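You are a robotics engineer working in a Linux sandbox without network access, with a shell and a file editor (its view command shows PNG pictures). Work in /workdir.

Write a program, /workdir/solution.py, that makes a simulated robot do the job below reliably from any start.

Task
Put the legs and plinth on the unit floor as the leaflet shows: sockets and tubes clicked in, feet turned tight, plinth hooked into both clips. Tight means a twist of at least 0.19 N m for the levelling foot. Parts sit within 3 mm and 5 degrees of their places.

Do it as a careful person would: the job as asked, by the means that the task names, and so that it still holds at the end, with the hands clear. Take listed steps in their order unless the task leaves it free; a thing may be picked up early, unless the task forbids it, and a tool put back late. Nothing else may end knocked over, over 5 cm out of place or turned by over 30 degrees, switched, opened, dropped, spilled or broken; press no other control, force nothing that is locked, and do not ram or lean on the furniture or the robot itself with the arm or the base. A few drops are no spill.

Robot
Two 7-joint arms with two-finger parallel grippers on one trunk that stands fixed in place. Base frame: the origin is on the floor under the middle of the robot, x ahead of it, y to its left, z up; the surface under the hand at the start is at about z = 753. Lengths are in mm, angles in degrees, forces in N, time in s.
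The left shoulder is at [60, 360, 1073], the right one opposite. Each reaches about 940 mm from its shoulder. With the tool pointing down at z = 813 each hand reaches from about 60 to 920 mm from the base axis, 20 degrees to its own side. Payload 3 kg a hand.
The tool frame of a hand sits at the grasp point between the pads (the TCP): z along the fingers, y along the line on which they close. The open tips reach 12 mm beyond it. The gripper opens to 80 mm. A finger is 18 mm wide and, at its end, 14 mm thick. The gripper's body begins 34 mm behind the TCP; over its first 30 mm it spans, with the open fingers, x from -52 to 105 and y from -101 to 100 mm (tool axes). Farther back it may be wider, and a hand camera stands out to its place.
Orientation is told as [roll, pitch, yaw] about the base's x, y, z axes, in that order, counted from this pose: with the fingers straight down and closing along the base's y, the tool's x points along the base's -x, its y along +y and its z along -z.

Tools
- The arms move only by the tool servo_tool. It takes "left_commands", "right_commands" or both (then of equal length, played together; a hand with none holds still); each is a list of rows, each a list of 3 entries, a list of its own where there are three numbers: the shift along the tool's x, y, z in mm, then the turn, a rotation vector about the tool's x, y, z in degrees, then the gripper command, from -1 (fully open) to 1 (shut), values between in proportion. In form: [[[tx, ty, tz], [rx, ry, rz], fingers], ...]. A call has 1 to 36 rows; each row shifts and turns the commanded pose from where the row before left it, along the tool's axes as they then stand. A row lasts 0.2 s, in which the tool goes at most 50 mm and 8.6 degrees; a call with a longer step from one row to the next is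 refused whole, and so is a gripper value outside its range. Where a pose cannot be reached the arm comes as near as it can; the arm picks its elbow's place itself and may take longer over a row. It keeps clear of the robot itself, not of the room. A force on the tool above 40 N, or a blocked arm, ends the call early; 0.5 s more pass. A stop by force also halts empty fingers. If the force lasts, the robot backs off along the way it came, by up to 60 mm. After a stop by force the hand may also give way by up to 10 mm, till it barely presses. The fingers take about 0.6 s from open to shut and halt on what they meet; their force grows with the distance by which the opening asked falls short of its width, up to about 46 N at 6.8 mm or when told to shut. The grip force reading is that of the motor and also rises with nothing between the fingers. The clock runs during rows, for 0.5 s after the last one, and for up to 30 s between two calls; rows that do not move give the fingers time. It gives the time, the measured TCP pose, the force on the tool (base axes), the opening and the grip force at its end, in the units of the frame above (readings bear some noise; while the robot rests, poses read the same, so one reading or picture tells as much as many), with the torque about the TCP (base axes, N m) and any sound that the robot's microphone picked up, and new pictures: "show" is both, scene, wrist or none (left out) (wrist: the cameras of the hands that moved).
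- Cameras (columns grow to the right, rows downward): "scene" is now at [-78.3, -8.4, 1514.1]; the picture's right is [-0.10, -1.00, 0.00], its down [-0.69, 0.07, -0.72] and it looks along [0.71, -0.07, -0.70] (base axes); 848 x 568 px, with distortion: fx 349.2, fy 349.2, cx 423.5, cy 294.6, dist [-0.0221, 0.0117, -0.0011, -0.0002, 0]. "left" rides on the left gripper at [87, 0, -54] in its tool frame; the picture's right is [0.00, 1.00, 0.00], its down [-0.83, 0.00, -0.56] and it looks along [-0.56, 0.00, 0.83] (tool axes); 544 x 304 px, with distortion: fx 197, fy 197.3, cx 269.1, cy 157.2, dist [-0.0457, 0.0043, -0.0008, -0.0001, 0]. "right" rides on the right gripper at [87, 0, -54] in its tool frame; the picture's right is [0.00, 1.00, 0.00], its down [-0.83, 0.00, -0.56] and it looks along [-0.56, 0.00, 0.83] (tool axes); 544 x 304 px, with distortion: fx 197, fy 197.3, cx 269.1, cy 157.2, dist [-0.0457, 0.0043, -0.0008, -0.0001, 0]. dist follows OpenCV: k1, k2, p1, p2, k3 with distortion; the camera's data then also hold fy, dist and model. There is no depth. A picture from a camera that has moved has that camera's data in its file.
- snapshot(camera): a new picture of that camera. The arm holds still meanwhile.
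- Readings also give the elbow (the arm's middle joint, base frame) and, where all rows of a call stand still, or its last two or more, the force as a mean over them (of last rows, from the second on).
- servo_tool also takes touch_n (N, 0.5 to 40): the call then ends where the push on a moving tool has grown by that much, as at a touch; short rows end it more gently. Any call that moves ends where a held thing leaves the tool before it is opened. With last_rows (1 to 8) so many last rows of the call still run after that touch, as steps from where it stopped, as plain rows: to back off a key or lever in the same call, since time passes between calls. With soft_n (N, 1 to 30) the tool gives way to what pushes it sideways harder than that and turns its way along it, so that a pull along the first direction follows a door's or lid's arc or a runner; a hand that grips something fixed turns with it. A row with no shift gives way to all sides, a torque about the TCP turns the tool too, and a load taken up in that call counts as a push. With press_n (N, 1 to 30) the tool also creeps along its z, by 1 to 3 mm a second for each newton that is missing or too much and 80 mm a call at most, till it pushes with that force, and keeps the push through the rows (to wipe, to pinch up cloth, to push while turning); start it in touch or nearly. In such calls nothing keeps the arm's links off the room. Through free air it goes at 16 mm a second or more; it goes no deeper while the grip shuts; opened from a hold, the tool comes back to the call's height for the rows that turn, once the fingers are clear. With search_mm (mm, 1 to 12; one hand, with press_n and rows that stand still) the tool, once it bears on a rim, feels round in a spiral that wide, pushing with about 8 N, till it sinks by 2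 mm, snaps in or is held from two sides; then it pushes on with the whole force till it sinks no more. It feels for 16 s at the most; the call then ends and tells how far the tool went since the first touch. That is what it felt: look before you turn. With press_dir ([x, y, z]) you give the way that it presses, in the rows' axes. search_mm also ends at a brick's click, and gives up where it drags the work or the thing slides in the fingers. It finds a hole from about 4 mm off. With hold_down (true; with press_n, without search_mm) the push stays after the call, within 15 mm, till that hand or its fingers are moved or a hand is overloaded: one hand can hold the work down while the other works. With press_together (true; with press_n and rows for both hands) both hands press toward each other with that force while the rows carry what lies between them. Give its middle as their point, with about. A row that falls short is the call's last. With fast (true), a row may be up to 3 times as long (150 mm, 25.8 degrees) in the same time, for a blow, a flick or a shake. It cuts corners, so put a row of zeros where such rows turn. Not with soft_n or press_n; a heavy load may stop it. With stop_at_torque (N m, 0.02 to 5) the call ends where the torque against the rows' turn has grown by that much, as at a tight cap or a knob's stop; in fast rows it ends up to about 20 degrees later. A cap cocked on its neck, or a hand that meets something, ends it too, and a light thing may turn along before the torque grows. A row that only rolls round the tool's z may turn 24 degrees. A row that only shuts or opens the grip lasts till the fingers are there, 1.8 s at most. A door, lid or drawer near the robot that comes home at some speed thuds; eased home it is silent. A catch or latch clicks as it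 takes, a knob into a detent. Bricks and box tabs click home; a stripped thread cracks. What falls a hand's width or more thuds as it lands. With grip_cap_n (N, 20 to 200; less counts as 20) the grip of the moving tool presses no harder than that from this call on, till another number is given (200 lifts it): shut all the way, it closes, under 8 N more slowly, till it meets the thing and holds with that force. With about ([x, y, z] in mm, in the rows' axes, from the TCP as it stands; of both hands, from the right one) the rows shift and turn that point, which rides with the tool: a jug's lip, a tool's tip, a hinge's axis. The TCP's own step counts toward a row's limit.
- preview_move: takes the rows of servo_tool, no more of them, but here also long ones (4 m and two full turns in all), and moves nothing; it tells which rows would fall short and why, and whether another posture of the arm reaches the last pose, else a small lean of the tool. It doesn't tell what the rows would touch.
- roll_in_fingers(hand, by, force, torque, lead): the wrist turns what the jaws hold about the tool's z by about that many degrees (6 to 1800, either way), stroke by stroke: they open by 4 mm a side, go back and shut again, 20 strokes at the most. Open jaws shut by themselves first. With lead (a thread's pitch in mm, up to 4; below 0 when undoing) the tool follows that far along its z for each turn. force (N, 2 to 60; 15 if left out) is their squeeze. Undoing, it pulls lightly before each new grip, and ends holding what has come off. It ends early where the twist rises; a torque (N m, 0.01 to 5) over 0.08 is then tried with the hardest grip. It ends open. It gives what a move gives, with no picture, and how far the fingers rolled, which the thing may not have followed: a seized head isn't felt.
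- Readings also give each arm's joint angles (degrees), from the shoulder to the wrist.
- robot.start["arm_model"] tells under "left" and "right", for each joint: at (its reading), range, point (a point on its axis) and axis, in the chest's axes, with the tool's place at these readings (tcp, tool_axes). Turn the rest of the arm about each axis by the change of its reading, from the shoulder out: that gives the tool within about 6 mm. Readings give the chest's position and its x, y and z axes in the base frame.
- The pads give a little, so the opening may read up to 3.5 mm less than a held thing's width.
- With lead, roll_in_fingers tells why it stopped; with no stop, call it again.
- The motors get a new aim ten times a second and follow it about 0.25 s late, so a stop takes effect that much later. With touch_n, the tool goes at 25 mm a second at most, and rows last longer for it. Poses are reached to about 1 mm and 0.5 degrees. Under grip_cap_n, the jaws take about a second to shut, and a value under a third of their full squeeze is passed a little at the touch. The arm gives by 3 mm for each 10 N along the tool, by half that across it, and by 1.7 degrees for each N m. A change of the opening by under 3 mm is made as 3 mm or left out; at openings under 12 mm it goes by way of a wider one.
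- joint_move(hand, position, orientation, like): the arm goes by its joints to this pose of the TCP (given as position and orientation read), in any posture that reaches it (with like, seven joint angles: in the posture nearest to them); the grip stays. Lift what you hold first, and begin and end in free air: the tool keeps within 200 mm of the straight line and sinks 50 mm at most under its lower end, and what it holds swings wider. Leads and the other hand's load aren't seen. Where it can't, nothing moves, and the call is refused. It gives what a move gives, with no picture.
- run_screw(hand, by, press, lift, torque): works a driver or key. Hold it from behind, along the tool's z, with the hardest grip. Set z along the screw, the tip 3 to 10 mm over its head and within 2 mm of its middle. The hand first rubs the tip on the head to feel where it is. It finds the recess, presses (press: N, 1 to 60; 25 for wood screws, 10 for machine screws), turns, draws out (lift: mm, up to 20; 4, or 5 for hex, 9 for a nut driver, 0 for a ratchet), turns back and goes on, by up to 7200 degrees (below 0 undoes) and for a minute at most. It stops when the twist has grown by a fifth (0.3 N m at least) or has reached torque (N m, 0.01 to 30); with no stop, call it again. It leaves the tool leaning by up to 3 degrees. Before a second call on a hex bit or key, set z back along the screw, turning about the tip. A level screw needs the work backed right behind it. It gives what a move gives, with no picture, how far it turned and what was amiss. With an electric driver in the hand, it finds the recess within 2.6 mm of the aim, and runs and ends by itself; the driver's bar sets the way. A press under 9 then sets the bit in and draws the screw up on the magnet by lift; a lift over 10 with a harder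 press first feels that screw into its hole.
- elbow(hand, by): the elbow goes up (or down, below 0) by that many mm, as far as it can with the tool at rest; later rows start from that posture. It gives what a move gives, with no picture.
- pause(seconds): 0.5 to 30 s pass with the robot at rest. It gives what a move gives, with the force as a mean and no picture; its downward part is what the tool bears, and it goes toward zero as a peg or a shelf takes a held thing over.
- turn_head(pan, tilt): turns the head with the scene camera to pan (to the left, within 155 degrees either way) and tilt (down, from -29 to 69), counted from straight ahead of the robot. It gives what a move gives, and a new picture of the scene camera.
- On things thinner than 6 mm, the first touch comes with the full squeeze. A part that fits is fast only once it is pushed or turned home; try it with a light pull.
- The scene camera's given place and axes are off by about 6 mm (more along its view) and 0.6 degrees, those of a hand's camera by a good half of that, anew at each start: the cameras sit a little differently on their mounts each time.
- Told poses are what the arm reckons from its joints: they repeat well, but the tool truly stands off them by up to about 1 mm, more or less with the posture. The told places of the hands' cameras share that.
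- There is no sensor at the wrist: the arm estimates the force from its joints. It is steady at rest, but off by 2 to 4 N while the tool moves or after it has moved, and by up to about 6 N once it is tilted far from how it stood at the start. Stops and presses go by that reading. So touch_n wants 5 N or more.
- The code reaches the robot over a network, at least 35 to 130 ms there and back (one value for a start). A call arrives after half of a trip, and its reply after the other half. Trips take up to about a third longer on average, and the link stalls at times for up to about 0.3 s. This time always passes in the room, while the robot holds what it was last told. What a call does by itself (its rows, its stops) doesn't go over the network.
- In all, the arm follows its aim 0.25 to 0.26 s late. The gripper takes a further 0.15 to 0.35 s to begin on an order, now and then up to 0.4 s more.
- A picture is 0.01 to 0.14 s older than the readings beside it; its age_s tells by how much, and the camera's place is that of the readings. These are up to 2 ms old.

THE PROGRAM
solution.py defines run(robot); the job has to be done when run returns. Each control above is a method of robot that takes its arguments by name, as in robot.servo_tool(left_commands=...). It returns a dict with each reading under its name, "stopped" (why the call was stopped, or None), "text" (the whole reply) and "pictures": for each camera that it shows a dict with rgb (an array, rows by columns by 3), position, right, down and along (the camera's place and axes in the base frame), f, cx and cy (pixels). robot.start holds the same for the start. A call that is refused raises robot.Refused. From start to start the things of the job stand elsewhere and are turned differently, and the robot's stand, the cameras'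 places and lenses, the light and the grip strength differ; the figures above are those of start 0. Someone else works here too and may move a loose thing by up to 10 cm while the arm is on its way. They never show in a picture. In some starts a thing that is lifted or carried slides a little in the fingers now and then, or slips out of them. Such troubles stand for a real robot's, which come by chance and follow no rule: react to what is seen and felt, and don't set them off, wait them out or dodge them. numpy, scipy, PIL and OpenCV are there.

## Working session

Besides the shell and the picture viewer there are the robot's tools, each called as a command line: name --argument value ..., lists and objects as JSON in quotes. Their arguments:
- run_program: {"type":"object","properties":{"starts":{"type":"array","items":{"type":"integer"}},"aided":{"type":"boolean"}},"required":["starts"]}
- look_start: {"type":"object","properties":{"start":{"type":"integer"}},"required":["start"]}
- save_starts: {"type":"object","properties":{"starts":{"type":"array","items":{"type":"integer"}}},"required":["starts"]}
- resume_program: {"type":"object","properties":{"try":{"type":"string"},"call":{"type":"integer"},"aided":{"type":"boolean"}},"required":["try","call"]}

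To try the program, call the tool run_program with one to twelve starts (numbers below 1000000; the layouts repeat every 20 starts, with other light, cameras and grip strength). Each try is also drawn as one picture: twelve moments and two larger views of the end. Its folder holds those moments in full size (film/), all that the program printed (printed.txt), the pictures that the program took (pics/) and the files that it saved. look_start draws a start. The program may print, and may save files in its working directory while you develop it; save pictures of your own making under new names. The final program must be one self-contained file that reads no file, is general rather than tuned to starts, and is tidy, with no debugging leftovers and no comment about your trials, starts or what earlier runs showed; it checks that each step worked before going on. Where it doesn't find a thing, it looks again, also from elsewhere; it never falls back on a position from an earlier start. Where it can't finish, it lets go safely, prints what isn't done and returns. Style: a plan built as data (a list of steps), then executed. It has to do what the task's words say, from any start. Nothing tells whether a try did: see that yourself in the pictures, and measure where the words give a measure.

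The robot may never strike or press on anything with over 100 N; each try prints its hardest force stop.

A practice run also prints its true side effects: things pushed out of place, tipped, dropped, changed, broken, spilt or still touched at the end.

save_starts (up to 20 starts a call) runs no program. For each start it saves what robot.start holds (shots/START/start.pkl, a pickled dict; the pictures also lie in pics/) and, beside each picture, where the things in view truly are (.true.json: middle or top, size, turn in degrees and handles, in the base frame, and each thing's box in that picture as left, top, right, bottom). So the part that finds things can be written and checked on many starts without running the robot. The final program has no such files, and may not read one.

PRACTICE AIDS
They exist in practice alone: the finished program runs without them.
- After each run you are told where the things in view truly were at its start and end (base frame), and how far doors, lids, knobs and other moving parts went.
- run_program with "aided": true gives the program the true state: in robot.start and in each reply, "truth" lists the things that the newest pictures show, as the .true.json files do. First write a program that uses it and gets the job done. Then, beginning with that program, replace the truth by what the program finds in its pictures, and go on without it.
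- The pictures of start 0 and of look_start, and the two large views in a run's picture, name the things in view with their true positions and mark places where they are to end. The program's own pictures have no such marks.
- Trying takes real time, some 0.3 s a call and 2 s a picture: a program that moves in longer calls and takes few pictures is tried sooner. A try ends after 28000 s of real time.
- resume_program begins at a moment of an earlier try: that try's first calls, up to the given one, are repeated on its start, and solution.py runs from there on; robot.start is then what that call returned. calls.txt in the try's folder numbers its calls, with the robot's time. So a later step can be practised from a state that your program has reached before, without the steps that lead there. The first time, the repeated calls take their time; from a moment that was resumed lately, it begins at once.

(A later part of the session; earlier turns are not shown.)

```bash
cd /workdir && cat src/60_steps.py; cat dev/mk.sh; cat dev/res.py; cat dev/sab.py; cat dev/drop.py
```

```text
# ---------------------------------------------------------------------------- the steps

TAKES = {TUBE: SOCKET, CLIP: TUBE, FOOT: TUBE}      # what each part goes into or onto
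EYE_LEAD = 20                   # a clip starts turned back by this much, since its leg turns once the foot is tight
THREAD, THREAD_MM = 1440, 12    # the foot's thread from first bite to its end, in degrees and in mm
TIGHT = 0.19                    # N m
FIRM_PUSH, LONG_STROKE = 30, 285
PLAY = 9                        # how far a part may seem off its place when its leg leans
FOOT_GRIP = FOOT.grips[0]


def offer(cell, shape, corner, yaw=0):
    """Brings a part to just above its place, lined up by one picture of both. Returns the arm."""
    seat = spun(cell.seat(shape, corner), yaw)
    move = fetch(cell, shape, [spun(seat, spin) for spin in ALL_ROUND] if shape.round else [seat])
    arm = move.arm
    taker = cell.fitted[TAKES[shape], corner] if shape in TAKES else Body(HOLE, seat)
    arm.travel(shifted(move.goal @ arm.grip.pose, Z * (shape.entry + (16 if shape in TAKES else 44))))
    views = [arm.look()]
    measure_grip(cell, arm, views)
    seen = cell.measure(taker, views, 4, SHIFTING)
    goal = shifted(move.goal, 0 if seen is None else (seen - taker.pose)[:3, 3]) @ arm.grip.pose
    arm.glide(shifted(goal, Z * (shape.entry + 12)), shifted(goal, Z * (shape.entry + 4)))
    cell.heard = ""
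    return arm


def above_seat(cell, part, corner):
    return part.pose[2, 3] - cell.seat(part.shape, corner)[2, 3]


def lower(cell, arm, corner, rise=0.0):
    """Lets the held part sink in, to that rise over its seat, under a light push. On a rim, it feels for the way."""
    arm.sink(8)
    if above_seat(cell, arm.held, corner) > (arm.held.shape.entry + rise) / 2:
        arm.press(8, search_mm=7)


def leave(cell, arm, corner, rise=0.0):
    """Lets go of a part and looks whether it stays in its place, or by that rise above it."""
    part = arm.held
    release(arm)
    seat = shifted(cell.seat(part.shape, corner), Z * rise)
    part.pose = frame(seat[:3, 3], turn(Z, heading(part.pose[:3, 0])))
    for stations in ((), CLOSE_BY):
        views = arm.look_round(part.middle, stations) or [arm.look()]
        seen = cell.measure(part, views, 6, (3, 3, 3, 0, 0, 5))
        if seen is not None and length((seen - seat)[:3, 3]) < PLAY:
            part.pose = frame(seat[:3, 3], seen[:3, :3])
            return cell.note_fitted(part, corner)
    cell.lose(part, f"the {part.shape.name} is not in its place")


def is_there(cell, shape, corner, rise=0.0):
    """Tells whether a part that was lost lies in this place, or by that rise above it, and if so leaves it there."""
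    cell.search_for_lost()
    place = shifted(cell.seat(shape, corner), Z * rise)
    for part in cell.loose:
        if part.shape is shape and all(arm.held is not part for arm in cell.arms):
            if length((part.pose - place)[:3, 3]) < PLAY and part.tilt < 10:
                part.pose = frame(place[:3, 3], turn(Z, heading(part.pose[:3, 0])))
                cell.note_fitted(part, corner)
                return True
    return False


def click_in(cell, shape, corner):
    if "snap" in cell.heard and is_there(cell, shape, corner):
        return
    arm = offer(cell, shape, corner)
    lower(cell, arm, corner)
    for push in (lambda: arm.push(FIRM_PUSH), lambda: arm.press(FIRM_PUSH, search_mm=3),
                 lambda: arm.push(FIRM_PUSH), lambda: arm.feel(15, 40)):
        if "snap" not in cell.heard:
            push()
    if "snap" not in cell.heard:
        raise Trouble(f"the {shape.name} did not click in")
    leave(cell, arm, corner)


def slip_on_clip(cell, corner):
    if is_there(cell, CLIP, corner):
        return
    arm = offer(cell, CLIP, corner, EYE_LEAD)
    lower(cell, arm, corner)
    for force in (8, 20):
        if above_seat(cell, arm.held, corner) > 3:
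            arm.sink(force)
    if above_seat(cell, arm.held, corner) > 5:
        raise Trouble("the clip did not slide down to the collar")
    leave(cell, arm, corner)


def start_foot(cell, corner):
    """Sets a foot on its thread. One that has got there already stays: a pull on it would take the tube along."""
    if is_there(cell, FOOT, corner, THREAD_MM):
        return
    arm = offer(cell, FOOT, corner)
    lower(cell, arm, corner, THREAD_MM)
    if above_seat(cell, arm.held, corner) > THREAD_MM + 3:
        arm.push(15)
    if above_seat(cell, arm.held, corner) > THREAD_MM + 8:
        raise Trouble("the foot does not go into the tube")
    leave(cell, arm, corner, THREAD_MM)


def reach_for_foot(cell, corner):
    """Brings the open fingers of the nearer hand round a foot. Returns the arm."""
    foot = cell.fitted[FOOT, corner]
    arm = cell.nearest_arm(foot.middle)
    arm.set_opening(FOOT_GRIP.opening)
    arm.travel(arm.posed(carry(foot.pose, FOOT_GRIP.pose[:3, 3] + Z * HOVER)))
    arm.glide(shifted(arm.aim, -Z * HOVER), row_mm=GENTLE_MM)
    return arm


def grip_foot(cell, arm, corner, twist):
    """With the open fingers round a foot: turns the hand to that twist, and grips the foot right over its hole."""
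    arm.roll(twist - arm.twist(arm.aim))
    arm.glide(arm.posed(carry(cell.fitted[FOOT, corner].pose, FOOT_GRIP.pose[:3, 3]), twist=twist))
    arm.set_opening(0)
    if abs(arm.read("opening") - FOOT_GRIP.width) > 3.5:
        arm.set_opening(FOOT_GRIP.opening)
        raise Trouble("the fingers did not get hold of the foot")


def leave_plumb(cell, arm, corner):
    """A leg has play in its socket. Two grips across each other set it plumb; then the hand rises and looks."""
    first = np.clip(arm.twist(arm.aim), arm.twist_range[0] + 90, arm.twist_range[1])
    for twist in (first, first - 90):
        grip_foot(cell, arm, corner, twist)
        arm.set_opening(FOOT_GRIP.opening)
    arm.glide(shifted(arm.aim, Z * HOVER))
    foot = cell.fitted[FOOT, corner]
    seen = cell.measure(foot, [arm.look()], 6, (3, 3, 6, 0, 0, 0))
    if seen is None or above_seat(cell, foot.at(seen), corner) > 4:
        raise Trouble("the foot has not gone down")


def stroke(cell, arm, corner, degrees, force, **options):
    """Grips a foot and turns it clockwise under a push. Tells whether the twist stopped it."""
    foot, (low, high) = cell.fitted[FOOT, corner], arm.twist_range
    twist = np.clip(arm.twist(arm.aim), low, high - degrees)
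    grip_foot(cell, arm, corner, twist)
    arm.press(force)
    stopped = arm.roll(degrees, press_n=force, **options)
    cell.turned[corner] += arm.twist(arm.pose) - twist
    foot.pose[2, 3] = cell.seat(FOOT, corner)[2, 3] + THREAD_MM * max(0, 1 - cell.turned[corner] / THREAD)
    arm.ease()
    arm.set_opening(FOOT_GRIP.opening)
    if stopped and "torque" not in stopped:
        raise Trouble(f"the turn of the foot was stopped ({stopped})")
    return bool(stopped)


def tighten(cell, corner):
    """Screws a foot down till the twist stops it. A firm push keeps the leg from turning along before that."""
    arm = reach_for_foot(cell, corner)
    while cell.turned[corner] < THREAD - 50:
        stroke(cell, arm, corner, min(LONG_STROKE, THREAD - 30 - cell.turned[corner]), 12)
    stops = (stroke(cell, arm, corner, degrees, FIRM_PUSH, row_degrees=6, stop_at_torque=TIGHT + margin)
             for degrees, margin in ((60, 0.12), (200, 0.12), (200, 0.1), (200, 0.08), (200, 0.05)))
    if not any(stops):
        raise Trouble("the foot does not get tight")
    cell.turned[corner] = max(cell.turned[corner], THREAD)
    if corner not in PINS:                      # the legs with clips get this last turn when their clips are aimed
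        stroke(cell, arm, corner, EYE_LEAD, FIRM_PUSH)
    leave_plumb(cell, arm, corner)


def see_eye(cell, corner, views):
    """How far the views show a clip's eye turned back from the plinth's side, or None where it does not show."""
    clip, forward = cell.fitted[CLIP, corner], cell.seat(CLIP, corner)
    sights = cell.sights(clip, views)
    poses = np.array([spun(forward, yaw) for yaw in range(0, 360, 6)])
    shares = coloured_share(sights, np.array([carry(pose, EYE_STALK) for pose in poses]))
    guesses = [clip.at(pose) for pose in poses[shares > max(0.6, shares.max() - 0.2)]]
    seen, quality = best_match(guesses, sights, 3, (3, 3, 0, 0, 0, 10)) if guesses else (None, 0)
    if quality > CONFIRMED:
        clip.pose = frame(forward[:3, 3], seen.pose[:3, :3])
        return wrap(heading(clip.pose[:3, 0]) - heading(forward[:3, 0]))


def look_for_eye(cell, arm, corner):
    """Turns the hand over a foot till its camera sees the clip's eye from the side that it is on; as see_eye."""
    clip = cell.fitted[CLIP, corner]
    facing = np.clip(arm.twist(frame(arm.aim[:3, 3], axes_along(-Z, clip.pose[:3, 0]))), *arm.twist_range)
    for twist in (facing, *np.linspace(*arm.twist_range, 5)):
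        arm.roll(twist - arm.twist(arm.aim))
        turned = see_eye(cell, corner, [arm.look()])
        if turned is not None and angle_between(clip.pose[:3, 0], arm.pose[:3, 0]) < 70:
            return turned
    raise Trouble("cannot see the clip's eye")


def aim_eye(cell, corner):
    """Turns the tight foot on, so that the leg and its clip follow, till the eye points to the plinth's side."""
    arm = reach_for_foot(cell, corner)
    for _ in range(12):
        lacking = (look_for_eye(cell, arm, corner) + 2) % 360 - 2
        if lacking < 1.5:
            leave_plumb(cell, arm, corner)
            return cell.aimed.add(corner)
        stroke(cell, arm, corner, min(LONG_STROKE, lacking), FIRM_PUSH)
    raise Trouble("the clip's eye does not come round to the plinth's side")


def look_at_end(cell, arm):
    """Views of the plinth's place at the end that is on this arm's side."""
    target = carry(cell.seat(PLINTH, "front"), (-20, arm.side * 80, 60))
    return arm.look_round(target, [(210, 10, arm.side * twist) for twist in (-60, 45, 85, 120)])


def error_of(cell, views, corners):
    """How far the views show the sockets at these corners, which cannot move, off their places."""
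    sockets = [cell.fitted[SOCKET, corner] for corner in corners]
    seen = [cell.measure(socket, views, 3, SHIFTING) for socket in sockets]
    shifts = [(pose - socket.pose)[:3, 3] for pose, socket in zip(seen, sockets) if pose is not None]
    return np.mean(shifts or [np.zeros(3)], axis=0)


def see_plinth(cell, plinth):
    """Looks at the plinth from both ends. Tells how far it is off its place, or None unless it is in both clips."""
    seat = cell.seat(PLINTH, "front")
    if any(arm.held for arm in cell.arms) or length((plinth.pose - seat)[:3, 3]) > PLAY:
        return None
    views = [view for arm in cell.arms for view in look_at_end(cell, cell.use(arm))]
    sights = cell.sights(plinth, views)
    guesses = [plinth.at(seat @ frame(Z * rise, turn(X, tip))) for rise in (0, 6, 12) for tip in (0, -3, 3)]
    seen, quality = best_match(guesses, sights, 10, FREE)
    if quality < CONFIRMED:
        cell.lose(plinth, "the plinth is not in its place")
    for corner, pin in PINS.items():
        turned = see_eye(cell, corner, views)
        if turned is None or length(carry(cell.fitted[CLIP, corner].pose, EYE) - carry(seen.pose, pin)) > 7:
            plinth.pose = seen.pose
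            return None
    seen.pose = frame((*seen.pose[:2, 3], seat[2, 3]), turn(Z, heading(seen.pose[:3, 0])))
    fit(seen, sights, (3, 3, 0, 0, 0, 2))
    return (seen.pose - seat)[:3, 3] - error_of(cell, views, PINS)


def lower_plinth(cell):
    """One hand carries the plinth, slowly, low and along the legs' fronts, as a fall would topple it.

    The other hand's camera tells how it hangs in the fingers."""
    seat = cell.seat(PLINTH, "front")
    if cell.aimed != set(PINS):                 # a failed hooking may have turned the clips
        fetch(cell, PLINTH, [seat])
        let_go(cell)
        for corner in PINS:
            aim_eye(cell, corner)
    arm = fetch(cell, PLINTH, [seat]).arm
    watcher = cell.other(arm)
    hover = frame(Z * (PLINTH.entry + 12))
    arm.travel(seat @ frame((20, arm.side * 330, 0)) @ hover @ arm.grip.pose, GENTLE_MM)
    arm.glide(seat @ frame((4, arm.side * 25, 0)) @ hover @ arm.grip.pose, row_mm=GENTLE_MM)
    views = look_at_end(cell, watcher)
    measure_grip(cell, arm, views)
    goal = shifted(seat, error_of(cell, views, ["front " + watcher.name]))
    watcher.park()
    arm.glide(goal @ hover @ arm.grip.pose, shifted(goal @ arm.grip.pose, Z * (PLINTH.entry + 4)), within=0.6)
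    cell.aimed.clear()
    lower(cell, arm, "front")
    if above_seat(cell, arm.held, "front") > 5:
        raise Trouble("the plinth's pins did not go into the eyes")
    release(arm)


def shift_plinth(cell, plinth, shift):
    """Grips the hooked plinth as it was held before, and moves it within the play of its pins."""
    arm, goal = cell.use(cell.last_arm), shifted(plinth.pose, shift)
    arm.travel(above(plinth.pose @ arm.grip.pose, HOVER))
    grasp(cell, arm, plinth, arm.grip)
    arm.glide(shifted(goal @ arm.grip.pose, 2 * Z), within=0.6)
    arm.sink(8)
    release(arm)


def hook_plinth(cell):
    for allowed in (1.4, 1.4, 1.6, 2.0, 2.5):
        cell.search_for_lost()
        plinth = next(part for part in cell.loose if part.shape is PLINTH)
        off = see_plinth(cell, plinth)
        if off is None:
            lower_plinth(cell)
        elif length(off) < allowed:
            return cell.note_fitted(plinth, "front")
        else:
            shift_plinth(cell, plinth, -off)
    raise Trouble("the plinth does not stay in its place")


def clear_hands(cell):
    for arm in cell.arms:
        arm.park()


def back_off(cell):
    """After a trouble: no push stays on, empty fingers open, and both hands rise out of the work."""
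    for arm in cell.arms:
        arm.ease()
        if not arm.held:
            arm.set_opening(max(arm.asked_opening, arm.read("opening") + 16))
        arm.aim = arm.pose
        if arm.aim[2, 3] < ROUGH_LEVEL + 180:
            arm.glide(shifted(arm.aim, Z * 45), row_mm=GENTLE_MM)


# ---------------------------------------------------------------------------- the plan

TRIES = 8


@dataclass
class Step:
    text: str
    action: callable
    arguments: tuple = ()


PLAN = [Step("find the unit floor", find_floor),
        Step("find the parts", find_parts),
        *(Step(f"click in the {corner} socket", click_in, (SOCKET, corner)) for corner in HOLES),
        *(Step(f"click in the {corner} tube", click_in, (TUBE, corner)) for corner in HOLES),
        *(Step(f"slip a clip onto the {corner} tube", slip_on_clip, (corner,)) for corner in PINS),
        *(step for corner in HOLES for step in (Step(f"set the {corner} foot into its tube", start_foot, (corner,)),
                                                Step(f"turn the {corner} foot tight", tighten, (corner,)))),
        *(Step(f"aim the {corner} clip at the plinth's side", aim_eye, (corner,)) for corner in PINS),
        Step("hook the plinth into both clips", hook_plinth),
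< truncated lines 332-338 >
            if count:
                back_off(cell)
            step.action(cell, *step.arguments)
            return True
        except (Trouble, ValueError, cell.robot.Refused) as trouble:
            print(f"Trying to {step.text}: {trouble}.")
    return False


def run(robot):
    cell, undone = Cell(robot), []
    for index, step in enumerate(PLAN):
        if not attempt(cell, step):
            undone = PLAN[index:-1] + [step for step in GIVING_UP if not attempt(cell, step)]
            break
    if undone:
        print("Not done: " + "; ".join(step.text for step in undone) + ".")
    else:
        print("Done: sockets and tubes clicked in, feet tight, plinth hooked into both clips.")
#!/bin/sh
# dev/mk.sh [trace] [extra files]
cd /workdir; cat src/*.py > solution.py
if [ "$1" = trace ]; then shift; cat dev/trace.py "$@" >> solution.py; fi
python3 -c "import ast;ast.parse(open('solution.py').read())"; wc -l solution.py

# ---- dev only: begin at the plinth step
import base64
STATE=pickle.loads(base64.b64decode(b'gASVaRwAAAAAAAB9lCiMBXN0YXJ0lH2UKIwHc3RvcHBlZJROjAR0ZXh0lFi7AgAAdGltZTogMC4wCmxlZnRfcG9zaXRpb246IFs1MTcuOCwgMjY0LjksIDEwMzkuOV0KbGVmdF9vcmllbnRhdGlvbjogWzAuMCwgLTAuMSwgMC4wXQpsZWZ0X2NvbnRhY3RfZm9yY2U6IFswLjAsIDAuMCwgMC4wXQpsZWZ0X21vbWVudDogWzAuMCwgMC4wLCAwLjBdCmxlZnRfb3BlbmluZzogODAuMApsZWZ0X2dyaXBwZXJfZm9yY2U6IDAuMApsZWZ0X2pvaW50IGFuZ2xlczogWzUuOSwgLTExLjcsIDUuNywgMTM2LjUsIDEuMywgNTUuMCwgMTAuN10KbGVmdF9lbGJvdzogWzc2LjAsIDM0OS45LCAxMzk5LjBdCnJpZ2h0X3Bvc2l0aW9uOiBbNjQzLjAsIC0yMTUuMCwgMTAxNS4xXQpyaWdodF9vcmllbnRhdGlvbjogWzAuMCwgMC4wLCAwLjBdCnJpZ2h0X2NvbnRhY3RfZm9yY2U6IFswLjAsIDAuMCwgMC4wXQpyaWdodF9tb21lbnQ6IFswLjAsIDAuMCwgMC4wXQpyaWdodF9vcGVuaW5nOiA4MC4wCnJpZ2h0X2dyaXBwZXJfZm9yY2U6IDAuMQpyaWdodF9qb2ludCBhbmdsZXM6IFs5LjYsIDEyLjIsIDQuNiwgMTExLjMsIC0xLjIsIDU2LjYsIDE0LjddCnJpZ2h0X2VsYm93OiBbMjAzLjgsIC0zMjkuMCwgMTM2NC45XQpjaGVzdCBwb3NpdGlvbjogWzAuMSwgMC4xLCAxMDcyLjhdCmNoZXN0IGF4ZXM6IFtbMS4wLCAwLjAsIDAuMF0sIFswLjAsIDEuMCwgMC4wXSwgWzAuMCwgMC4wLCAxLjBdXQpoZWFkIHBhbiwgdGlsdDogWy01LjMsIDQzLjZdlIwEdGltZZRHAAAAAAAAAACMDWxlZnRfcG9zaXRpb26UXZQoR0CALmZmZmZmR0BwjmZmZmZmR0CQP5mZmZmaZYwQbGVmdF9vcmllbnRhdGlvbpRdlChHAAAAAAAAAABHv7mZmZmZmZpHAAAAAAAAAABljBJsZWZ0X2NvbnRhY3RfZm9yY2WUXZQoRwAAAAAAAAAARwAAAAAAAAAARwAAAAAAAAAAZYwLbGVmdF9tb21lbnSUXZQoRwAAAAAAAAAARwAAAAAAAAAARwAAAAAAAAAAZYwMbGVmdF9vcGVuaW5nlEdAVAAAAAAAAIwSbGVmdF9ncmlwcGVyX2Zvcm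NllEcAAAAAAAAAAIwRbGVmdF9qb2ludCBhbmdsZXOUXZQoR0AXmZmZmZmaR8AnZmZmZmZmR0AWzMzMzMzNR0BhEAAAAAAARz/0zMzMzMzNR0BLgAAAAAAAR0AlZmZmZmZmZYwKbGVmdF9lbGJvd5RdlChHQFMAAAAAAABHQHXeZmZmZmZHQJXcAAAAAABljA5yaWdodF9wb3NpdGlvbpRdlChHQIQYAAAAAABHwGrgAAAAAABHQI+4zMzMzM1ljBFyaWdodF9vcmllbnRhdGlvbpRdlChHAAAAAAAAAABHAAAAAAAAAABHAAAAAAAAAABljBNyaWdodF9jb250YWN0X2ZvcmNllF2UKEcAAAAAAAAAAEcAAAAAAAAAAEcAAAAAAAAAAGWMDHJpZ2h0X21vbWVudJRdlChHAAAAAAAAAABHAAAAAAAAAABHAAAAAAAAAABljA1yaWdodF9vcGVuaW5nlEdAVAAAAAAAAIwTcmlnaHRfZ3JpcHBlcl9mb3JjZZRHP7mZmZmZmZqMEnJpZ2h0X2pvaW50IGFuZ2xlc5RdlChHQCMzMzMzMzNHQChmZmZmZmZHQBJmZmZmZmZHQFvTMzMzMzNHv/MzMzMzMzNHQExMzMzMzM1HQC1mZmZmZmZljAtyaWdodF9lbGJvd5RdlChHQGl5mZmZmZpHwHSQAAAAAABHQJVTmZmZmZpljA5jaGVzdCBwb3NpdGlvbpRdlChHP7mZmZmZmZpHP7mZmZmZmZpHQJDDMzMzMzNljApjaGVzdCBheGVzlF2UKF2UKEc/8AAAAAAAAEcAAAAAAAAAAEcAAAAAAAAAAGVdlChHAAAAAAAAAABHP/AAAAAAAABHAAAAAAAAAABlXZQoRwAAAAAAAAAARwAAAAAAAAAARz/wAAAAAAAAZWWMDmhlYWQgcGFuLCB0aWx0lF2UKEfAFTMzMzMzM0dARczMzMzMzWWMCWFybV9tb2RlbJR9lCiMBGxlZnSUfZQojAJhdJRdlChHQBeZmZmZmZpHwCdMzMzMzM1HQBbMzMzMzM1HQGERR64UeuFHP/Vwo9cKPXFHQEt9cKPXCj1HQCVwo9cKPXFljAVyYW5nZZRdlChdlChHwGSAAAAAAABHQGSAAAAAAABlXZQoR8BYwAAAAAAAR0BYwAAAAAAAZV2UKEfAZIAAAAAAAEdAZIAAAAAAAGVdlChHQBgAAAAAAABHQGXAAAAAAABlXZQoR8BkgAAAAAAAR0BkgAAAAAAAZV2UKEfAQIAAAAAAAEdAZmAAAAAAAGVdlChHwGogAAAAAABHQF3AAAAAAABlZYwFcG9pbnSUXZQoXZQoR0BOAAAAAAAAR0B2gAAAAAAARwAAAAAAAAAAZV2UKEdATgAAAAAAAEdAdoAAAAAAAEcAAAAAAAAAAGVdlChHwAwAAAAAAABHQHbpmZmZmZpHQHNYAAAAAABlXZQoR0BS7MzMzMzNR0B14ZmZmZmaR0B0YZmZmZmaZV2UKEdAevAAAAAAAEdAcZGZmZmZmkdAZbZmZmZmZmVdlChHQHrwAAAAAABHQHGRmZmZmZpHQGW2ZmZmZmZlXZQoR0CALZmZmZmaR0BwjMzMzMzNR0BQuZmZmZmaZWWMBGF4aXOUXZQoXZQoRwAAAAAAAAAARwAAAAAAAAAAR7/wAAAAAAAAZV2UKEc/ukqMFUyYX0c/79SVGCqZMUcAAAAAAAAAAGVdlChHP8m3F1jiGWVHv5UyYXwb2lFHv+9XPqs2ehBlXZQoRz/JdY4hllK9Rz/vWoWHk92YRz+UeuFHrhR7ZV2UKEe/6cd5prULD0c/w24uscQyykc/4lOO801qFmVdlChHP8fIS13MY/FHP+9xdY4hllNHP019v0h/y5JlXZQoR79Yk3S8an76R79DqSowVTJhRz/wAAAAAAAAZWWMBnNsaWRlc5RdlCiJiYmJiYmJZYwDdGNwlF2UKEdAgC5mZmZmZkdAcI5mZmZmZkfAQIzMzMzMzWWMCXRvb2xfYXhlc5RdlChdlChHv/AAAAAAAABHvzOpKjBVMmFHv1iTdLxqfvplXZQoR78zqSowVTJhRz/wAAAAAAAARz9DqSowVTJhZV2UKEc/WJN0vGp++kc/Q6kqMFUyYUe/8AAAAAAAAGVldYwFcmlnaHSUfZQoaDBdlChHQCNMzMzMzM1HQChMzMzMzM1HQBJHrhR64UhHQFvT1wo9cKRHv/JmZmZmZmZHQExKPXCj1wpHQC164UeuFHtlaDJdlChdlChHwGSAAAAAAABHQGSAAAAAAABlXZQoR8BYwAAAAAAAR0BYwAAAAAAAZV2UKEfAZIAAAAAAAEdAZIAAAAAAAGVdlChHQBgAAAAAAABHQGXAAAAAAABlXZQoR8BkgAAAAAAAR0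BkgAAAAAAAZV2UKEfAQIAAAAAAAEdAZmAAAAAAAGVdlChHwGogAAAAAABHQF3AAAAAAABlZWg7XZQoXZQoR0BOAAAAAAAAR8B2gAAAAAAARwAAAAAAAAAAZV2UKEdATgAAAAAAAEfAdoAAAAAAAEcAAAAAAAAAAGVdlChHQF9mZmZmZmZHwHXMzMzMzM1HQHNOZmZmZmZlXZQoR0BpdmZmZmZmR8B0jmZmZmZmR0ByOZmZmZmaZV2UKEdAgXAAAAAAAEfAbamZmZmZmkdAYqAAAAAAAGVdlChHQIFwAAAAAABHwG2pmZmZmZpHQGKgAAAAAABlXZQoR0CEGMzMzMzNR8Bq3MzMzMzNR0BFAAAAAAAAZWVoRF2UKF2UKEcAAAAAAAAAAEcAAAAAAAAAAEc/8AAAAAAAAGVdlChHv8Vz6rNnoPlHP++MfigkC3hHAAAAAAAAAABlXZQoRz/KkqMFUyYYRz+iEtdzGPxQRz/vSH/LkjoqZV2UKEe/zzgdfb9IgEc/7wfIS13MZEc/kTQE6kqMFWVdlChHP+nUlRgqmTFHP8s2eg+QlrxHv+GfVZs9B8hlXZQoR7/QTQE6kqMFRz/u8an752yLRwAAAAAAAAAAZV2UKEcAAAAAAAAAAEcAAAAAAAAAAEe/8AAAAAAAAGVlaE1dlCiJiYmJiYmJZWhPXZQoR0CEGMzMzMzNR8Bq3MzMzMzNR8BNAAAAAAAAZWhRXZQoXZQoR7/wAAAAAAAAR78qNuLrHEMtRwAAAAAAAAAAZV2UKEe/Kjbi6xxDLUc/8AAAAAAAAEcAAAAAAAAAAGVdlChHAAAAAAAAAABHAAAAAAAAAABHv/AAAAAAAABlZXV1dYwEY2Ftc5R9lCiMBGxlZnSUXZQoR0Bm4y0AAAAAR0Bl5djgAAAAR0BlKLagAAAAZV2UKF2UKEc/7//TV09E5kc/dKbuSaQJhEe/cPirtHaa9Ue/3AwoeVTlcWVdlChHv3SvpJ5fbPxHP+//4RKApEtHv2Bcjbqph0RHP/xje+EcPwplXZQoRz9w7gwa1ncnRz9giFkvT0+aRz/v/+nQu15cR7/tVnwDn5nTZV2UKEcAAAAAAAAAAEcAAAAAAAAAAEcAAAAAAAAAAEc/8AAAAAAAAGVlhpSMBXJpZ2h0lF2UKEdAawe/wAAAAEdAafcqAAAAAEdAaYU3AAAAAGVdlChdlChHP+//3RCrPnhHv1nM2/RVQ3RHP3a+zlAmAzVHP+n2qNV+3FxlXZQoRz9ZzWtFf0o+Rz/v//1mIYo+R770nmhnfq5kR7/1JqgMPW1oZV2UKEe/dr7EJvoiXUc+/cnbyNV8mEc/7//fqjpM5kc/6BUsuYhrzmVdlChHAAAAAAAAAABHAAAAAAAAAABHAAAAAAAAAABHP/AAAAAAAABlZYaUdYwFZmxvb3KUXZQoXZQoRz/v//9UWjimR79KM+8FaGr4RwAAAAAAAAAAR0CGgojQctMYZV2UKEc/SjPvBWhq+Ec/7///VFo4pkcAAAAAAAAAAEfATfMOEFVMXmVdlChHAAAAAAAAAABHAAAAAAAAAABHP/AAAAAAAABHQIeyZmZmZmZlXZQoRwAAAAAAAAAARwAAAAAAAAAARwAAAAAAAAAARz/wAAAAAAAAZWWMBnRoaW5nc5RdlCiMB2xlYWZsZXSUXZQoXZQoRz/sgZYYf4/uR7+VByGFvoTPRz/dDJyk414LR0CNTZQ+6KvYZV2UKEc/krxnoJpnDEc/7/5FyF2kaEc/gxfH1o4yC0fAUn5oF5o7ImVdlChHv90OLitE3gBHAAAAAAAAAABHP+yDIB09LGxHQIctS7e2oDllXZQoRwAAAAAAAAAARwAAAAAAAAAARwAAAAAAAAAARz/wAAAAAAAAZWVHQIciZmZmZmaHlIwFY2xhbXCUXZQoXZQoRz+KVR4aq1DXRz/v/rD4vCFsR7+Jba9XJ6xyR0CGBZa8ZFETZV2UKEe/7/8Wh3xZ+Ec/ioWy8GG0g0c/flugDRs0qkdAWMRke7Nu0mVdlChHP38C/RtI7hRHP4k6/2zJE3pHP+//JLycdwpHQIb/Q01+k4hlXZQoRwAAAAAAAAAARwAAAAAAAAAARwAAAAAAAAAARz/wAAAAAAAAZWVHQIciZmZmZmaHlGiYXZQoXZQoR7+Oi6eXSKx6R7/v/wnAmXFQRz9s0VMfZwTZR0CGD+9wHPx5ZV2UKEc/7/7vGIuSg0e/jpbMmkt5sUe/ePfnMl3eLUfAa1cAr+XRaWVdlChHP3kuPyXtaFlHP2wRslj6ccdHP+//zA9J47FHQIb6CJu2NnFlXZQoRwAAAAAAAAAARwAAAAAAAAAARwAAAAAAAAAARz/wAAAAAAAAZWVHQIciZmZmZmaHlIwGc2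9ja2V0lF2UKF2UKEc/64mqV98xf0c/4EyoqQB6g0cAAAAAAAAAAEdAiMMpQnksM2VdlChHv+BMqKkAeoNHP+uJqlffMX9HAAAAAAAAAABHwGO665uRe3BlXZQoRwAAAAAAAAAARwAAAAAAAAAARz/v///////+R0CHsmZmZmZmZV2UKEcAAAAAAAAAAEcAAAAAAAAAAEcAAAAAAAAAAEc/8AAAAAAAAGVlR//wAAAAAAAAh5RopV2UKF2UKEc/68hD15hHs0c/38IUft/HWkcAAAAAAAAAAEdAg2MpX04Er2VdlChHv9/CFH7fx1pHP+vIQ9eYR7NHAAAAAAAAAABHwGO/UlS3Y/plXZQoRwAAAAAAAAAARwAAAAAAAAAARz/v////////R0CHsmZmZmZmZV2UKEcAAAAAAAAAAEcAAAAAAAAAAEcAAAAAAAAAAEc/8AAAAAAAAGVlR//wAAAAAAAAh5RopV2UKF2UKEc/7um/xRDRQ0c/0Inhyeu+9UcAAAAAAAAAAEdAg2HoYx4CcGVdlChHv9CJ4cnrvvVHP+7pv8UQ0UNHAAAAAAAAAABHQEMCtJ92vZZlXZQoRwAAAAAAAAAARwAAAAAAAAAARz/v////////R0CHsmZmZmZmZV2UKEcAAAAAAAAAAEcAAAAAAAAAAEcAAAAAAAAAAEc/8AAAAAAAAGVlR//wAAAAAAAAh5RopV2UKF2UKEc/7t97WK8yUEc/0NXp6jRaTkcAAAAAAAAAAEdAiMHoRkkp9GVdlChHv9DV6eo0Wk5HP+7fe1ivMlBHAAAAAAAAAABHQEMUT4QOX75lXZQoRwAAAAAAAAAARwAAAAAAAAAARz/v////////R0CHsmZmZmZmZV2UKEcAAAAAAAAAAEcAAAAAAAAAAEcAAAAAAAAAAEc/8AAAAAAAAGVlR//wAAAAAAAAh5SMBHR1YmWUXZQoXZQoRz/u77UYHZ2FR7/QXRSXApbxRwAAAAAAAAAAR0CIwylCeSwzZV2UKEc/0F0UlwKW8Uc/7u+1GB2dhUcAAAAAAAAAAEfAY7rrm5F7cGVdlChHAAAAAAAAAABHAAAAAAAAAABHP+////////9HQIfiZmZmZmZlXZQoRwAAAAAAAAAARwAAAAAAAAAARwAAAAAAAAAARz/wAAAAAAAAZWVH//AAAAAAAACHlGi+XZQoXZQoRz/u8qQs4Mi0R7/QRtSOM80URwAAAAAAAAAAR0CDYylfTgSvZV2UKEc/0EbUjjPNFEc/7vKkLODItEcAAAAAAAAAAEfAY79SVLdj+mVdlChHAAAAAAAAAABHAAAAAAAAAABHP/AAAAAAAABHQIfiZmZmZmZlXZQoRwAAAAAAAAAARwAAAAAAAAAARwAAAAAAAAAARz/wAAAAAAAAZWVH//AAAAAAAACHlGi+XZQoXZQoRz/u2vswlfqfR7/Q9sqp+zS9RwAAAAAAAAAAR0CDYehjHgJwZV2UKEc/0PbKqfs0vUc/7tr7MJX6n0cAAAAAAAAAAEdAQwK0n3a9lmVdlChHAAAAAAAAAABHAAAAAAAAAABHP+////////5HQIfiZmZmZmZlXZQoRwAAAAAAAAAARwAAAAAAAAAARwAAAAAAAAAARz/wAAAAAAAAZWVH//AAAAAAAACHlGi+XZQoXZQoRz/mZ1nFvlDRR7/m2VN/7B9FRwAAAAAAAAAAR0CIwehGSSn0ZV2UKEc/5tlTf+wfRUc/5mdZxb5Q0UcAAAAAAAAAAEdAQxRPhA5fvmVdlChHAAAAAAAAAABHAAAAAAAAAABHP+////////9HQIfiZmZmZmZlXZQoRwAAAAAAAAAARwAAAAAAAAAARwAAAAAAAAAARz/wAAAAAAAAZWVH//AAAAAAAACHlIwEY2xpcJRdlChdlChHP+///Vdd5Q1HP1oWxMYv2ptHAAAAAAAAAABHQIjB6EZJKfRlXZQoR79aFsTGL9qjRz/v//1XXeUMRwAAAAAAAAAAR0BDFE+EDl++ZV2UKEcAAAAAAAAAAEcAAAAAAAAAAEc/7////////0dAiQJmZmZmZmVdlChHAAAAAAAAAABHAAAAAAAAAABHAAAAAAAAAABHP/AAAAAAAABlZUf/8AAAAAAAAIeUaNddlChdlChHP+/+NKAjcbhHv5VujaYh3SVHAAAAAAAAAABHQIjDKUJ5LDNlXZQoRz+Vbo2mId0mRz/v/jSgI3G4RwAAAAAAAAAAR8BjuuubkXtwZV2UKEcAAAAAAAAAAEcAAAAAAAAAAEc/8AAAAAAAAEdAiQJmZmZmZmVdlChHAAAAAAAAAABHAAAAAAAAAABHAAAAAAAAAABHP/AAAAAAAABlZUf/8AAAAAAAAIeUjARmb290lF2UKF2UKEc/7t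siK9/d9Uc/0PWvA9UIs0cAAAAAAAAAAEdAiMMpQnksM2VdlChHv9D1rwPVCLJHP+7bIivf3fVHAAAAAAAAAABHwGO665uRe3BlXZQoRwAAAAAAAAAARwAAAAAAAAAARz/v////////R0CJRmZmZmZmZV2UKEcAAAAAAAAAAEcAAAAAAAAAAEcAAAAAAAAAAEc/8AAAAAAAAGVlR//wAAAAAAAAh5Ro5F2UKF2UKEc/68edSE7uLkc/38RbOAvnIEcAAAAAAAAAAEdAg2MpX04Er2VdlChHv9/EWzgL5yBHP+vHnUhO7i5HAAAAAAAAAABHwGO/UlS3Y/plXZQoRwAAAAAAAAAARwAAAAAAAAAARz/v////////R0CJRmZmZmZmZV2UKEcAAAAAAAAAAEcAAAAAAAAAAEcAAAAAAAAAAEc/8AAAAAAAAGVlR//wAAAAAAAAh5Ro5F2UKF2UKEc/7vHe1fpGXEc/0EywR+8HzkcAAAAAAAAAAEdAg2HoYx4CcGVdlChHv9BMsEfvB85HP+7x3tX6RlxHAAAAAAAAAABHQEMCtJ92vZZlXZQoRwAAAAAAAAAARwAAAAAAAAAARz/wAAAAAAAAR0CJRmZmZmZmZV2UKEcAAAAAAAAAAEcAAAAAAAAAAEcAAAAAAAAAAEc/8AAAAAAAAGVlR//wAAAAAAAAh5Ro5F2UKF2UKEc/65nTGJML40c/4DE8lILRbEcAAAAAAAAAAEdAiMHoRkkp9GVdlChHv+AxPJSC0WxHP+uZ0xiTC+NHAAAAAAAAAABHQEMUT4QOX75lXZQoRwAAAAAAAAAARwAAAAAAAAAARz/wAAAAAAAAR0CJRmZmZmZmZV2UKEcAAAAAAAAAAEcAAAAAAAAAAEcAAAAAAAAAAEc/8AAAAAAAAGVlR//wAAAAAAAAh5RljAZwbGludGiUXZQoXZQoR79SGbG0MxYpRz/v//64YGfrRwAAAAAAAAAAR0CGsDnTd3TsZV2UKEe/7//+uGBn60e/UhmxtDMWKUcAAAAAAAAAAEfAfMBhAvEQCWVdlChHAAAAAAAAAABHAAAAAAAAAABHP+////////9HQIeyZmZmZmZlXZQoRwAAAAAAAAAARwAAAAAAAAAARwAAAAAAAAAARz/wAAAAAAAAZWVHQIeyZmZmZmaGlHUu'))
def restore(cell):
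    cell.floor=Body(FLOOR,np.array(STATE['floor'])); cell.floor.ground=cell.floor.pose[2,3]-BOARD; cell.boards=[cell.floor]
    cell.add_board((-3000,-3000,-100),(3000,3000,-BOARD)); cell.add_board((-170,213,-18),(184,400,0)); cell.add_board((-165,-428,-18),(175,-200,0))
    for a in cell.arms: a.camera.white,a.camera.fix=map(np.array,STATE['cams'][a.name]); a.posture=STATE['start'][a.name+'_joint angles']
    SH={s.name:s for s in (SOCKET,TUBE,FOOT,CLIP,PLINTH,CLAMP,LEAFLET)}
    for n,p,g in STATE['things']:
        b=Body(SH[n],np.array(p),g)
        if n in('clamp','leaflet'): cell.fixtures.append(b)
        else: cell.fitted[b.shape,min(HOLES,key=lambda k:length((cell.seat(b.shape,k)-b.pose)[:2,3]))]=b
    cell.loose=[Body(PLINTH,np.array(STATE['plinth'][0]),STATE['plinth'][1])]; cell.plinth_rest=cell.loose[0].pose@frame(-70*X)
    cell.aimed=set(PINS); cell.turned=dict.fromkeys(HOLES,1500.)
PLAN[:]=[Step('restore',restore)]+PLAN[-2:]
_run3=run
def run(robot):
    class W:
        Refused=robot.Refused; start={**STATE['start'],**robot.start,'arm_model':STATE['start']['arm_model']}
        def __getattr__(s,n): return getattr(robot,n)
    _run3(W())

# ---- dev only: spoil the first hooking, to practise the recovery
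SAB={'done':False}
def mode(): return {569:'x',501:'clip',596:'y',562:'clipL',489:'xin',518:'drop'}[round(R.start['left_position'][0])]
_error_of=error_of
def error_of(cell,views,corners):
    e=_error_of(cell,views,corners)
    if not SAB['done'] and len(corners)==1 and mode() in('x','y','xin'):
        SAB['done']=True; say('SABOTAGE',mode()); return e+{'x':(11,0,0),'y':(0,11,0),'xin':(-7,5,0)}[mode()]
    return e
_look_for_eye=look_for_eye
def look_for_eye(cell,arm,corner):
    t=_look_for_eye(cell,arm,corner)
    if not SAB['done'] and corner=={'clip':'front right','clipL':'front left'}.get(mode()):
        SAB['done']=True; say('SABOTAGE',mode(),t); stroke(cell,arm,corner,max(3,t%360+22),FIRM_PUSH); return 0
    return t
_lower=lower
def lower(cell,arm,corner,rise=0.0):
    if corner=='front' and mode()=='drop' and not SAB['done']:
        SAB['done']=True; say('SABOTAGE drop'); arm.glide(shifted(arm.aim,(14,10,-6)))
        rows=arm.rows([STILL]*3); key=list(rows)[0]
        for r in rows[key]: r[2]=0.3
        cell.reading=arm.robot.servo_tool(**rows); arm.send([STILL]*5)
    return _lower(cell,arm,corner,rise)

# ---- dev only: open the fingers in the middle of a carry, to practise the recovery
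DROP={'armed':False,'rng':None}
DROP_P={'socket':0.6,'tube':0.9,'foot':0.7,'clip':0.3,'plinth':0.0}
_send=Arm.send
def send(self,steps,**o):
    part=self.held
    if part and DROP['armed'] and not o and len(steps)>5:
        DROP['armed']=False; rng=DROP['rng']
        if rng.random()<DROP_P[part.shape.name]:
            k=int(rng.integers(0,max(1,len(steps)-4))); rows=self.rows(steps[:k+4]); key=list(rows)[0]
            for r in rows[key][k:]: r[2]=float(np.clip(1-(self.grip.width+14)/40,-1,1))
            self.cell.reading=self.robot.servo_tool(**rows); self.aim=self.pose
            say('DROPPED',part.shape.name,'row',k,'of',len(steps),'at',self.pose[:3,3])
            return _send(self,[STILL]*3)
    return _send(self,steps,**o)
Arm.send=send
_attempt2=attempt
def attempt(cell,step):
    if DROP['rng'] is None: DROP['rng']=np.random.default_rng(int(abs(sum(cell.robot.start['left_position']))*10)+SEED)
    sh={slip_on_clip:CLIP,start_foot:FOOT}.get(step.action) or (step.arguments[0] if step.action is click_in else None)
    if sh in TAKES and (TAKES[sh],step.arguments[-1]) not in cell.fitted: say('SKIPPED',step.text); return True
    DROP['armed']=sh is not None
    try: ok=_attempt2(cell,step)
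    except (KeyError,StopIteration) as e: say('SKIPPED',step.text); return True
    if not ok:
        print('FAILED',step.text); DROP['armed']=False
        for s in GIVING_UP: _attempt2(cell,s)
        for part in cell.lost+([cell.in_work] if cell.in_work in cell.loose else []):
            if part in cell.loose: cell.loose.remove(part); cell.fixtures.append(part)
            else: NEEDED[part.shape]-=1
        cell.lost.clear()
    return True
PLAN[:]=[s for s in PLAN if s.action not in (tighten,aim_eye,hook_plinth)]
SEED=2
```

```bash
cd /workdir && dev/mk.sh trace dev/res.py && sed -n 325,345p src/60_steps.py && cat dev/trace.py && cat dev/mkres.py && ls runs | tail -20
```

```text
1755 solution.py
        *(Step(f"click in the {corner} socket", click_in, (SOCKET, corner)) for corner in HOLES),
        *(Step(f"click in the {corner} tube", click_in, (TUBE, corner)) for corner in HOLES),
        *(Step(f"slip a clip onto the {corner} tube", slip_on_clip, (corner,)) for corner in PINS),
        *(step for corner in HOLES for step in (Step(f"set the {corner} foot into its tube", start_foot, (corner,)),
                                                Step(f"turn the {corner} foot tight", tighten, (corner,)))),
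        *(Step(f"aim the {corner} clip at the plinth's side", aim_eye, (corner,)) for corner in PINS),
        Step("hook the plinth into both clips", hook_plinth),
        Step("take the hands clear", clear_hands)]
GIVING_UP = [Step("back off", back_off), Step("lay down what is held", let_go), PLAN[-1]]


def attempt(cell, step):
    for count in range(TRIES):
        try:
            if count:
                back_off(cell)
            step.action(cell, *step.arguments)
            return True
        except (Trouble, ValueError, cell.robot.Refused) as trouble:
            print(f"Trying to {step.text}: {trouble}.")
    return False


# ---- dev only
import pickle, time, traceback
def say(*a):
    with open('log.txt','a') as f: print(*[np.round(x,2).tolist() if isinstance(x,(np.ndarray,float,np.floating)) else x for x in a],file=f)
class Traced:
    """dev proxy: logs every call and keeps every picture"""
    def __init__(s,robot):
        s.r=robot; s.start=robot.start; s.Refused=robot.Refused; s.n=0; s.last=robot.start; s.truth=None
        pickle.dump(robot.start,open('start.pkl','wb'))
    def __getattr__(s,name):
        def call(**k):
            l=getattr(s.r,name)(**k); s.n+=1
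            if name=='servo_tool':
                h='left' if 'left_commands' in k else 'right'; s.last=l
                extra=[x[:110] for x in l["text"].split('\n') if not x.startswith(('left_','right_','chest','head','time','pictures','stops so')) and 'joints allow' not in x]
                o={a:b for a,b in k.items() if a!='press_dir' and 'commands' not in a}
                say(f"  #{s.n} {l['time']} {h[0]}{len(k[h+'_commands'])} {o or ''} p={l[h+'_position']} o={l[h+'_orientation']} F={l[h+'_contact_force']} Mz={l[h+'_moment'][2]} op={l[h+'_opening']} q467={[l[h+'_joint angles'][i] for i in (3,5,6)]} {extra or ''}".replace(', ',','))
            if name=='preview_move' and 'short' in l['text']: say(f'  #{s.n} preview',l['text'][:150])
            for cam,p in (l.get('pictures') or {}).items():
                pickle.dump(dict(pic=p,cam=cam,reading={a:b for a,b in s.last.items() if a not in('pictures','arm_model')},truth=l.get('truth')),open(f'v{s.n:04d}_{cam}.pkl','wb')); say(f'  #{s.n} picture {cam}')
                s.truth=l.get('truth')
            return l
        return call
NAME={'socket':'leg socket','tube':'leg tube','foot':'levelling foot','clip':'plinth clip','plinth':'plinth board'}
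def describe(b):
    out=f"{b.shape.name} {b.middle.round(1).tolist()} tilt {b.tilt:.0f} yaw {heading(b.pose[:3,0]):.1f}"
    T=[t for t in (R.truth or []) if t['name']==NAME.get(b.shape.name)]
    if T:
        t=min(T,key=lambda t:length(t['centre']-b.middle)); out+=f" ERR {(b.middle-t['centre']).round(1).tolist()} ttilt {t['tilt']}"+('' if b.shape.round else f" tyaw {wrap(t['yaw']+90)}")
    return out
def traced(name,show):
    f=globals()[name]
    def g(*a,**k):
        t=time.process_time(); r=f(*a,**k); show(r,a,time.process_time()-t); return r
    globals()[name]=g
import sys as _sys
def _bm(r,a,t):
    who=_sys._getframe(2).f_code.co_name
    if who not in('calibrate','find','settle','<listcomp>','match_expected','g'): say('    MATCH',who,describe(r[0]),f'q {r[1]:.2f}')
traced('best_match',_bm); traced('match_expected',_bm)
traced('find',lambda r,a,t:[say('    FIND',[s.name for s in a[0]],len(r),f'{t:.1f}s')]+[say('       ',describe(b),f'q {q:.2f} g {b.ground:.0f}') for q,b in r])
traced('choose_move',lambda r,a,t:say('    MOVE',r and ('fit' if r.fits else f'rest {r.goal[:3,3].round()} {angle_between(r.goal[:3,2],Z):.0f}'),f'{t:.1f}s',r and (r.arm.name,describe(r.part),r.grip.pose[:3,3].round().tolist(),'pitch',round(angle_between(r.grip.pose[:3,2],-Z)),'twists',[round(float(r.arm.twist(p@r.grip.pose))) for p in(r.part.pose,r.goal)],'spare',[round(float(r.arm.spare_reach(p@r.grip.pose))) for p in(r.part.pose,r.goal)])))
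traced('stroke',lambda r,a,t:say('    STROKE',a[2],a[3],a[4],'stop',r,'turned',a[0].turned[a[2]]))
_look=Arm.look
def look(self):
    v=_look(self); v.n=R.n; return v
Arm.look=look
FITS=[]
def keep(who,cell,body,views,**k):
    FITS.append(dict(who=who,shape=body.shape.name,pose=body.pose.copy(),ground=body.ground,ns=[v.n for v in views],things=[(t.shape.name,t.pose.copy(),t.ground) for t in cell.things if t is not body],**k))
    pickle.dump(FITS,open('fits.pkl','wb'))
_measure=Cell.measure
def measure(self,body,views,*a,**k):
    keep(_sys._getframe(1).f_code.co_name,self,body,views); say('    PRIOR',_sys._getframe(1).f_code.co_name,describe(body)); return _measure(self,body,views,*a,**k)
Cell.measure=measure
_mg=measure_grip
def measure_grip(cell,arm,views):
    keep('grip',cell,arm.held,views,tool=arm.pose); say('    PRIOR grip',describe(arm.held)); return _mg(cell,arm,views)
traced('see_plinth',lambda r,a,t:say('    PINS OFF',r))
traced('feel_level',lambda r,a,t:say('    LEVEL',r))
traced('calibrate',lambda r,a,t:say('    CAL',a[1].pose[:3,3],heading(a[1].pose[:3,0])))
_attempt=attempt
def attempt(cell,step):
    say('STEP',step.text,'#',R.n); ok=_attempt(cell,step)
    try: pickle.dump({'cams':{a.name:(a.camera.white,a.camera.fix) for a in cell.arms},'floor':cell.floor.pose},open('cams.pkl','wb'))
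    except Exception: pass
    return ok
_print=print
def print(*a,**k):
    if not k: say('TROUBLE',*a); a=(f'#{R.n}',)+tuple(str(x)[:200] for x in a)
    _print(*a,**k)
_run=run
def run(robot):
    global R
    R=Traced(robot)
    try: _run(R)
    except Exception: say(traceback.format_exc()); raise
"""mkres.py RUN: writes dev/res.py, which rebuilds the cell at the plinth step of that run"""
import sys,pickle,re,base64,numpy as np
run=sys.argv[1]; D=f'/workdir/runs/{run}/'; log=open(D+'log.txt').read()
start=pickle.load(open(D+'start.pkl','rb')); start={k:v for k,v in start.items() if k not in('pictures','truth')}
C=pickle.load(open(D+'cams.pkl','rb')); F=pickle.load(open(D+'fits.pkl','rb'))
f=[f for f in F if f['shape']=='plinth'][0]
state=dict(start=start,cams={k:(w.tolist(),x.tolist()) for k,(w,x) in C['cams'].items()},floor=C['floor'].tolist(),things=[(n,p.tolist(),float(g)) for n,p,g in f['things']],plinth=(f['pose'].tolist(),float(f['ground'])))
print('call',re.search(r'STEP hook.*# (\d+)',log)[1])
open('/workdir/dev/res.py','w').write(f'''
# ---- dev only: begin at the plinth step
import base64
STATE=pickle.loads(base64.b64decode({base64.b64encode(pickle.dumps(state))!r}))
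def restore(cell):
    cell.floor=Body(FLOOR,np.array(STATE['floor'])); cell.floor.ground=cell.floor.pose[2,3]-BOARD; cell.boards=[cell.floor]
    cell.add_board((-3000,-3000,-100),(3000,3000,-BOARD)); cell.add_board((-170,213,-18),(184,400,0)); cell.add_board((-165,-428,-18),(175,-200,0))
    for a in cell.arms: a.camera.white,a.camera.fix=map(np.array,STATE['cams'][a.name]); a.posture=STATE['start'][a.name+'_joint angles']
    SH={{s.name:s for s in (SOCKET,TUBE,FOOT,CLIP,PLINTH,CLAMP,LEAFLET)}}
    for n,p,g in STATE['things']:
        b=Body(SH[n],np.array(p),g)
        if n in('clamp','leaflet'): cell.fixtures.append(b)
        else: cell.fitted[b.shape,min(HOLES,key=lambda k:length((cell.seat(b.shape,k)-b.pose)[:2,3]))]=b
    cell.loose=[Body(PLINTH,np.array(STATE['plinth'][0]),STATE['plinth'][1])]; cell.plinth_rest=cell.loose[0].pose@frame(-70*X)
    cell.aimed=set(PINS); cell.turned=dict.fromkeys(HOLES,1500.)
PLAN[:]=[Step('restore',restore)]+PLAN[-2:]
_run3=run
def run(robot):
    class W:
        Refused=robot.Refused; start={{**STATE['start'],**robot.start,'arm_model':STATE['start']['arm_model']}}
        def __getattr__(s,n): return getattr(robot,n)
    _run3(W())
''')
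027_start9
028_start12
029_start13
029_start14
029_start15
029_start16
029_start17
029_start18
030_start22
030_start25
030_start28
030_start29
030_start32
030_start33
031_start22
031_start25
031_start28
031_start29
031_start32
031_start33
```

resume_program --try "030_start33" --call 714 --aided true

```text
start 33: the program ran to its end; ended at 1229 s after 57 calls; force stops 0; side effects: none; picture: runs/032_start33/film.png
truly, at the start (base frame, mm): plinth clip middle [648.0, -383.0, 766.0], turned -69.0 degrees; plinth clip middle [818.0, -384.0, 766.0], turned -105.0 degrees; plinth board middle [725.0, -451.0, 807.0], turned -180.0 degrees; leg socket middle [600.0, 202.0, 765.0], turned -90.0 degrees; leg tube middle [600.0, -300.0, 785.0], turned -90.0 degrees; levelling foot middle [600.0, 292.0, 769.0], turned -90.0 degrees; leg socket middle [685.0, 202.0, 765.0], turned -90.0 degrees; leg tube middle [685.0, -300.0, 785.0], turned -90.0 degrees; levelling foot middle [685.0, 292.0, 769.0], turned -90.0 degrees; leg socket middle [770.0, 202.0, 765.0], turned -90.0 degrees; leg tube middle [770.0, -300.0, 785.0], turned -90.0 degrees; levelling foot middle [770.0, 292.0, 769.0], turned -90.0 degrees; leg socket middle [855.0, 202.0, 765.0], turned -90.0 degrees; leg tube middle [855.0, -300.0, 785.0], turned -90.0 degrees; levelling foot middle [855.0, 292.0, 769.0], turned -90.0 degrees
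truly, at the end (base frame, mm): plinth clip middle [804.0, 38.0, 809.0], turned -90.0 degrees; plinth clip middle [804.0, -158.0, 808.0], turned -89.0 degrees; plinth board middle [727.0, -381.0, 807.0], turned 180.0 degrees; leg socket middle [792.0, -158.0, 765.0], turned -140.0 degrees; leg tube middle [792.0, -158.0, 801.0], turned -95.0 degrees; levelling foot middle [792.0, -158.0, 835.0], turned -138.0 degrees; leg socket middle [620.0, -158.0, 765.0], turned -134.0 degrees; leg tube middle [620.0, -158.0, 801.0], turned -95.0 degrees; levelling foot middle [620.0, -158.0, 835.0], turned -137.0 degrees; leg socket middle [620.0, 38.0, 765.0], turned -117.0 degrees; leg tube middle [620.0, 38.0, 802.0], turned -80.0 degrees; levelling foot middle [620.0, 37.0, 835.0], turned -120.0 degrees; leg socket middle [792.0, 38.0, 765.0], turned -131.0 degrees; leg tube middle [792.0, 38.0, 802.0], turned -78.0 degrees; levelling foot middle [791.0, 38.0, 835.0], turned -133.0 degrees
#14 Trying to hook the plinth into both clips: the right arm does not reach its aim.
#20 Trying to hook the plinth into both clips: the right arm does not reach its aim.
#28 Trying to hook the plinth into both clips: the right arm does not reach its aim.
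#32 Trying to hook the plinth into both clips: the right arm does not reach its aim.
#36 Trying to hook the plinth into both clips: the right arm does not reach its aim.
#39 Trying to hook the plinth into both clips: the right arm does not reach its aim.
#43 Trying to hook the plinth into both clips: the right arm does not reach its aim.
#47 Trying to hook the plinth into both clips: the right arm does not reach its aim.
#50 Trying to back off: the right arm does not reach its aim.
#57 Not done: hook the plinth into both clips.
```

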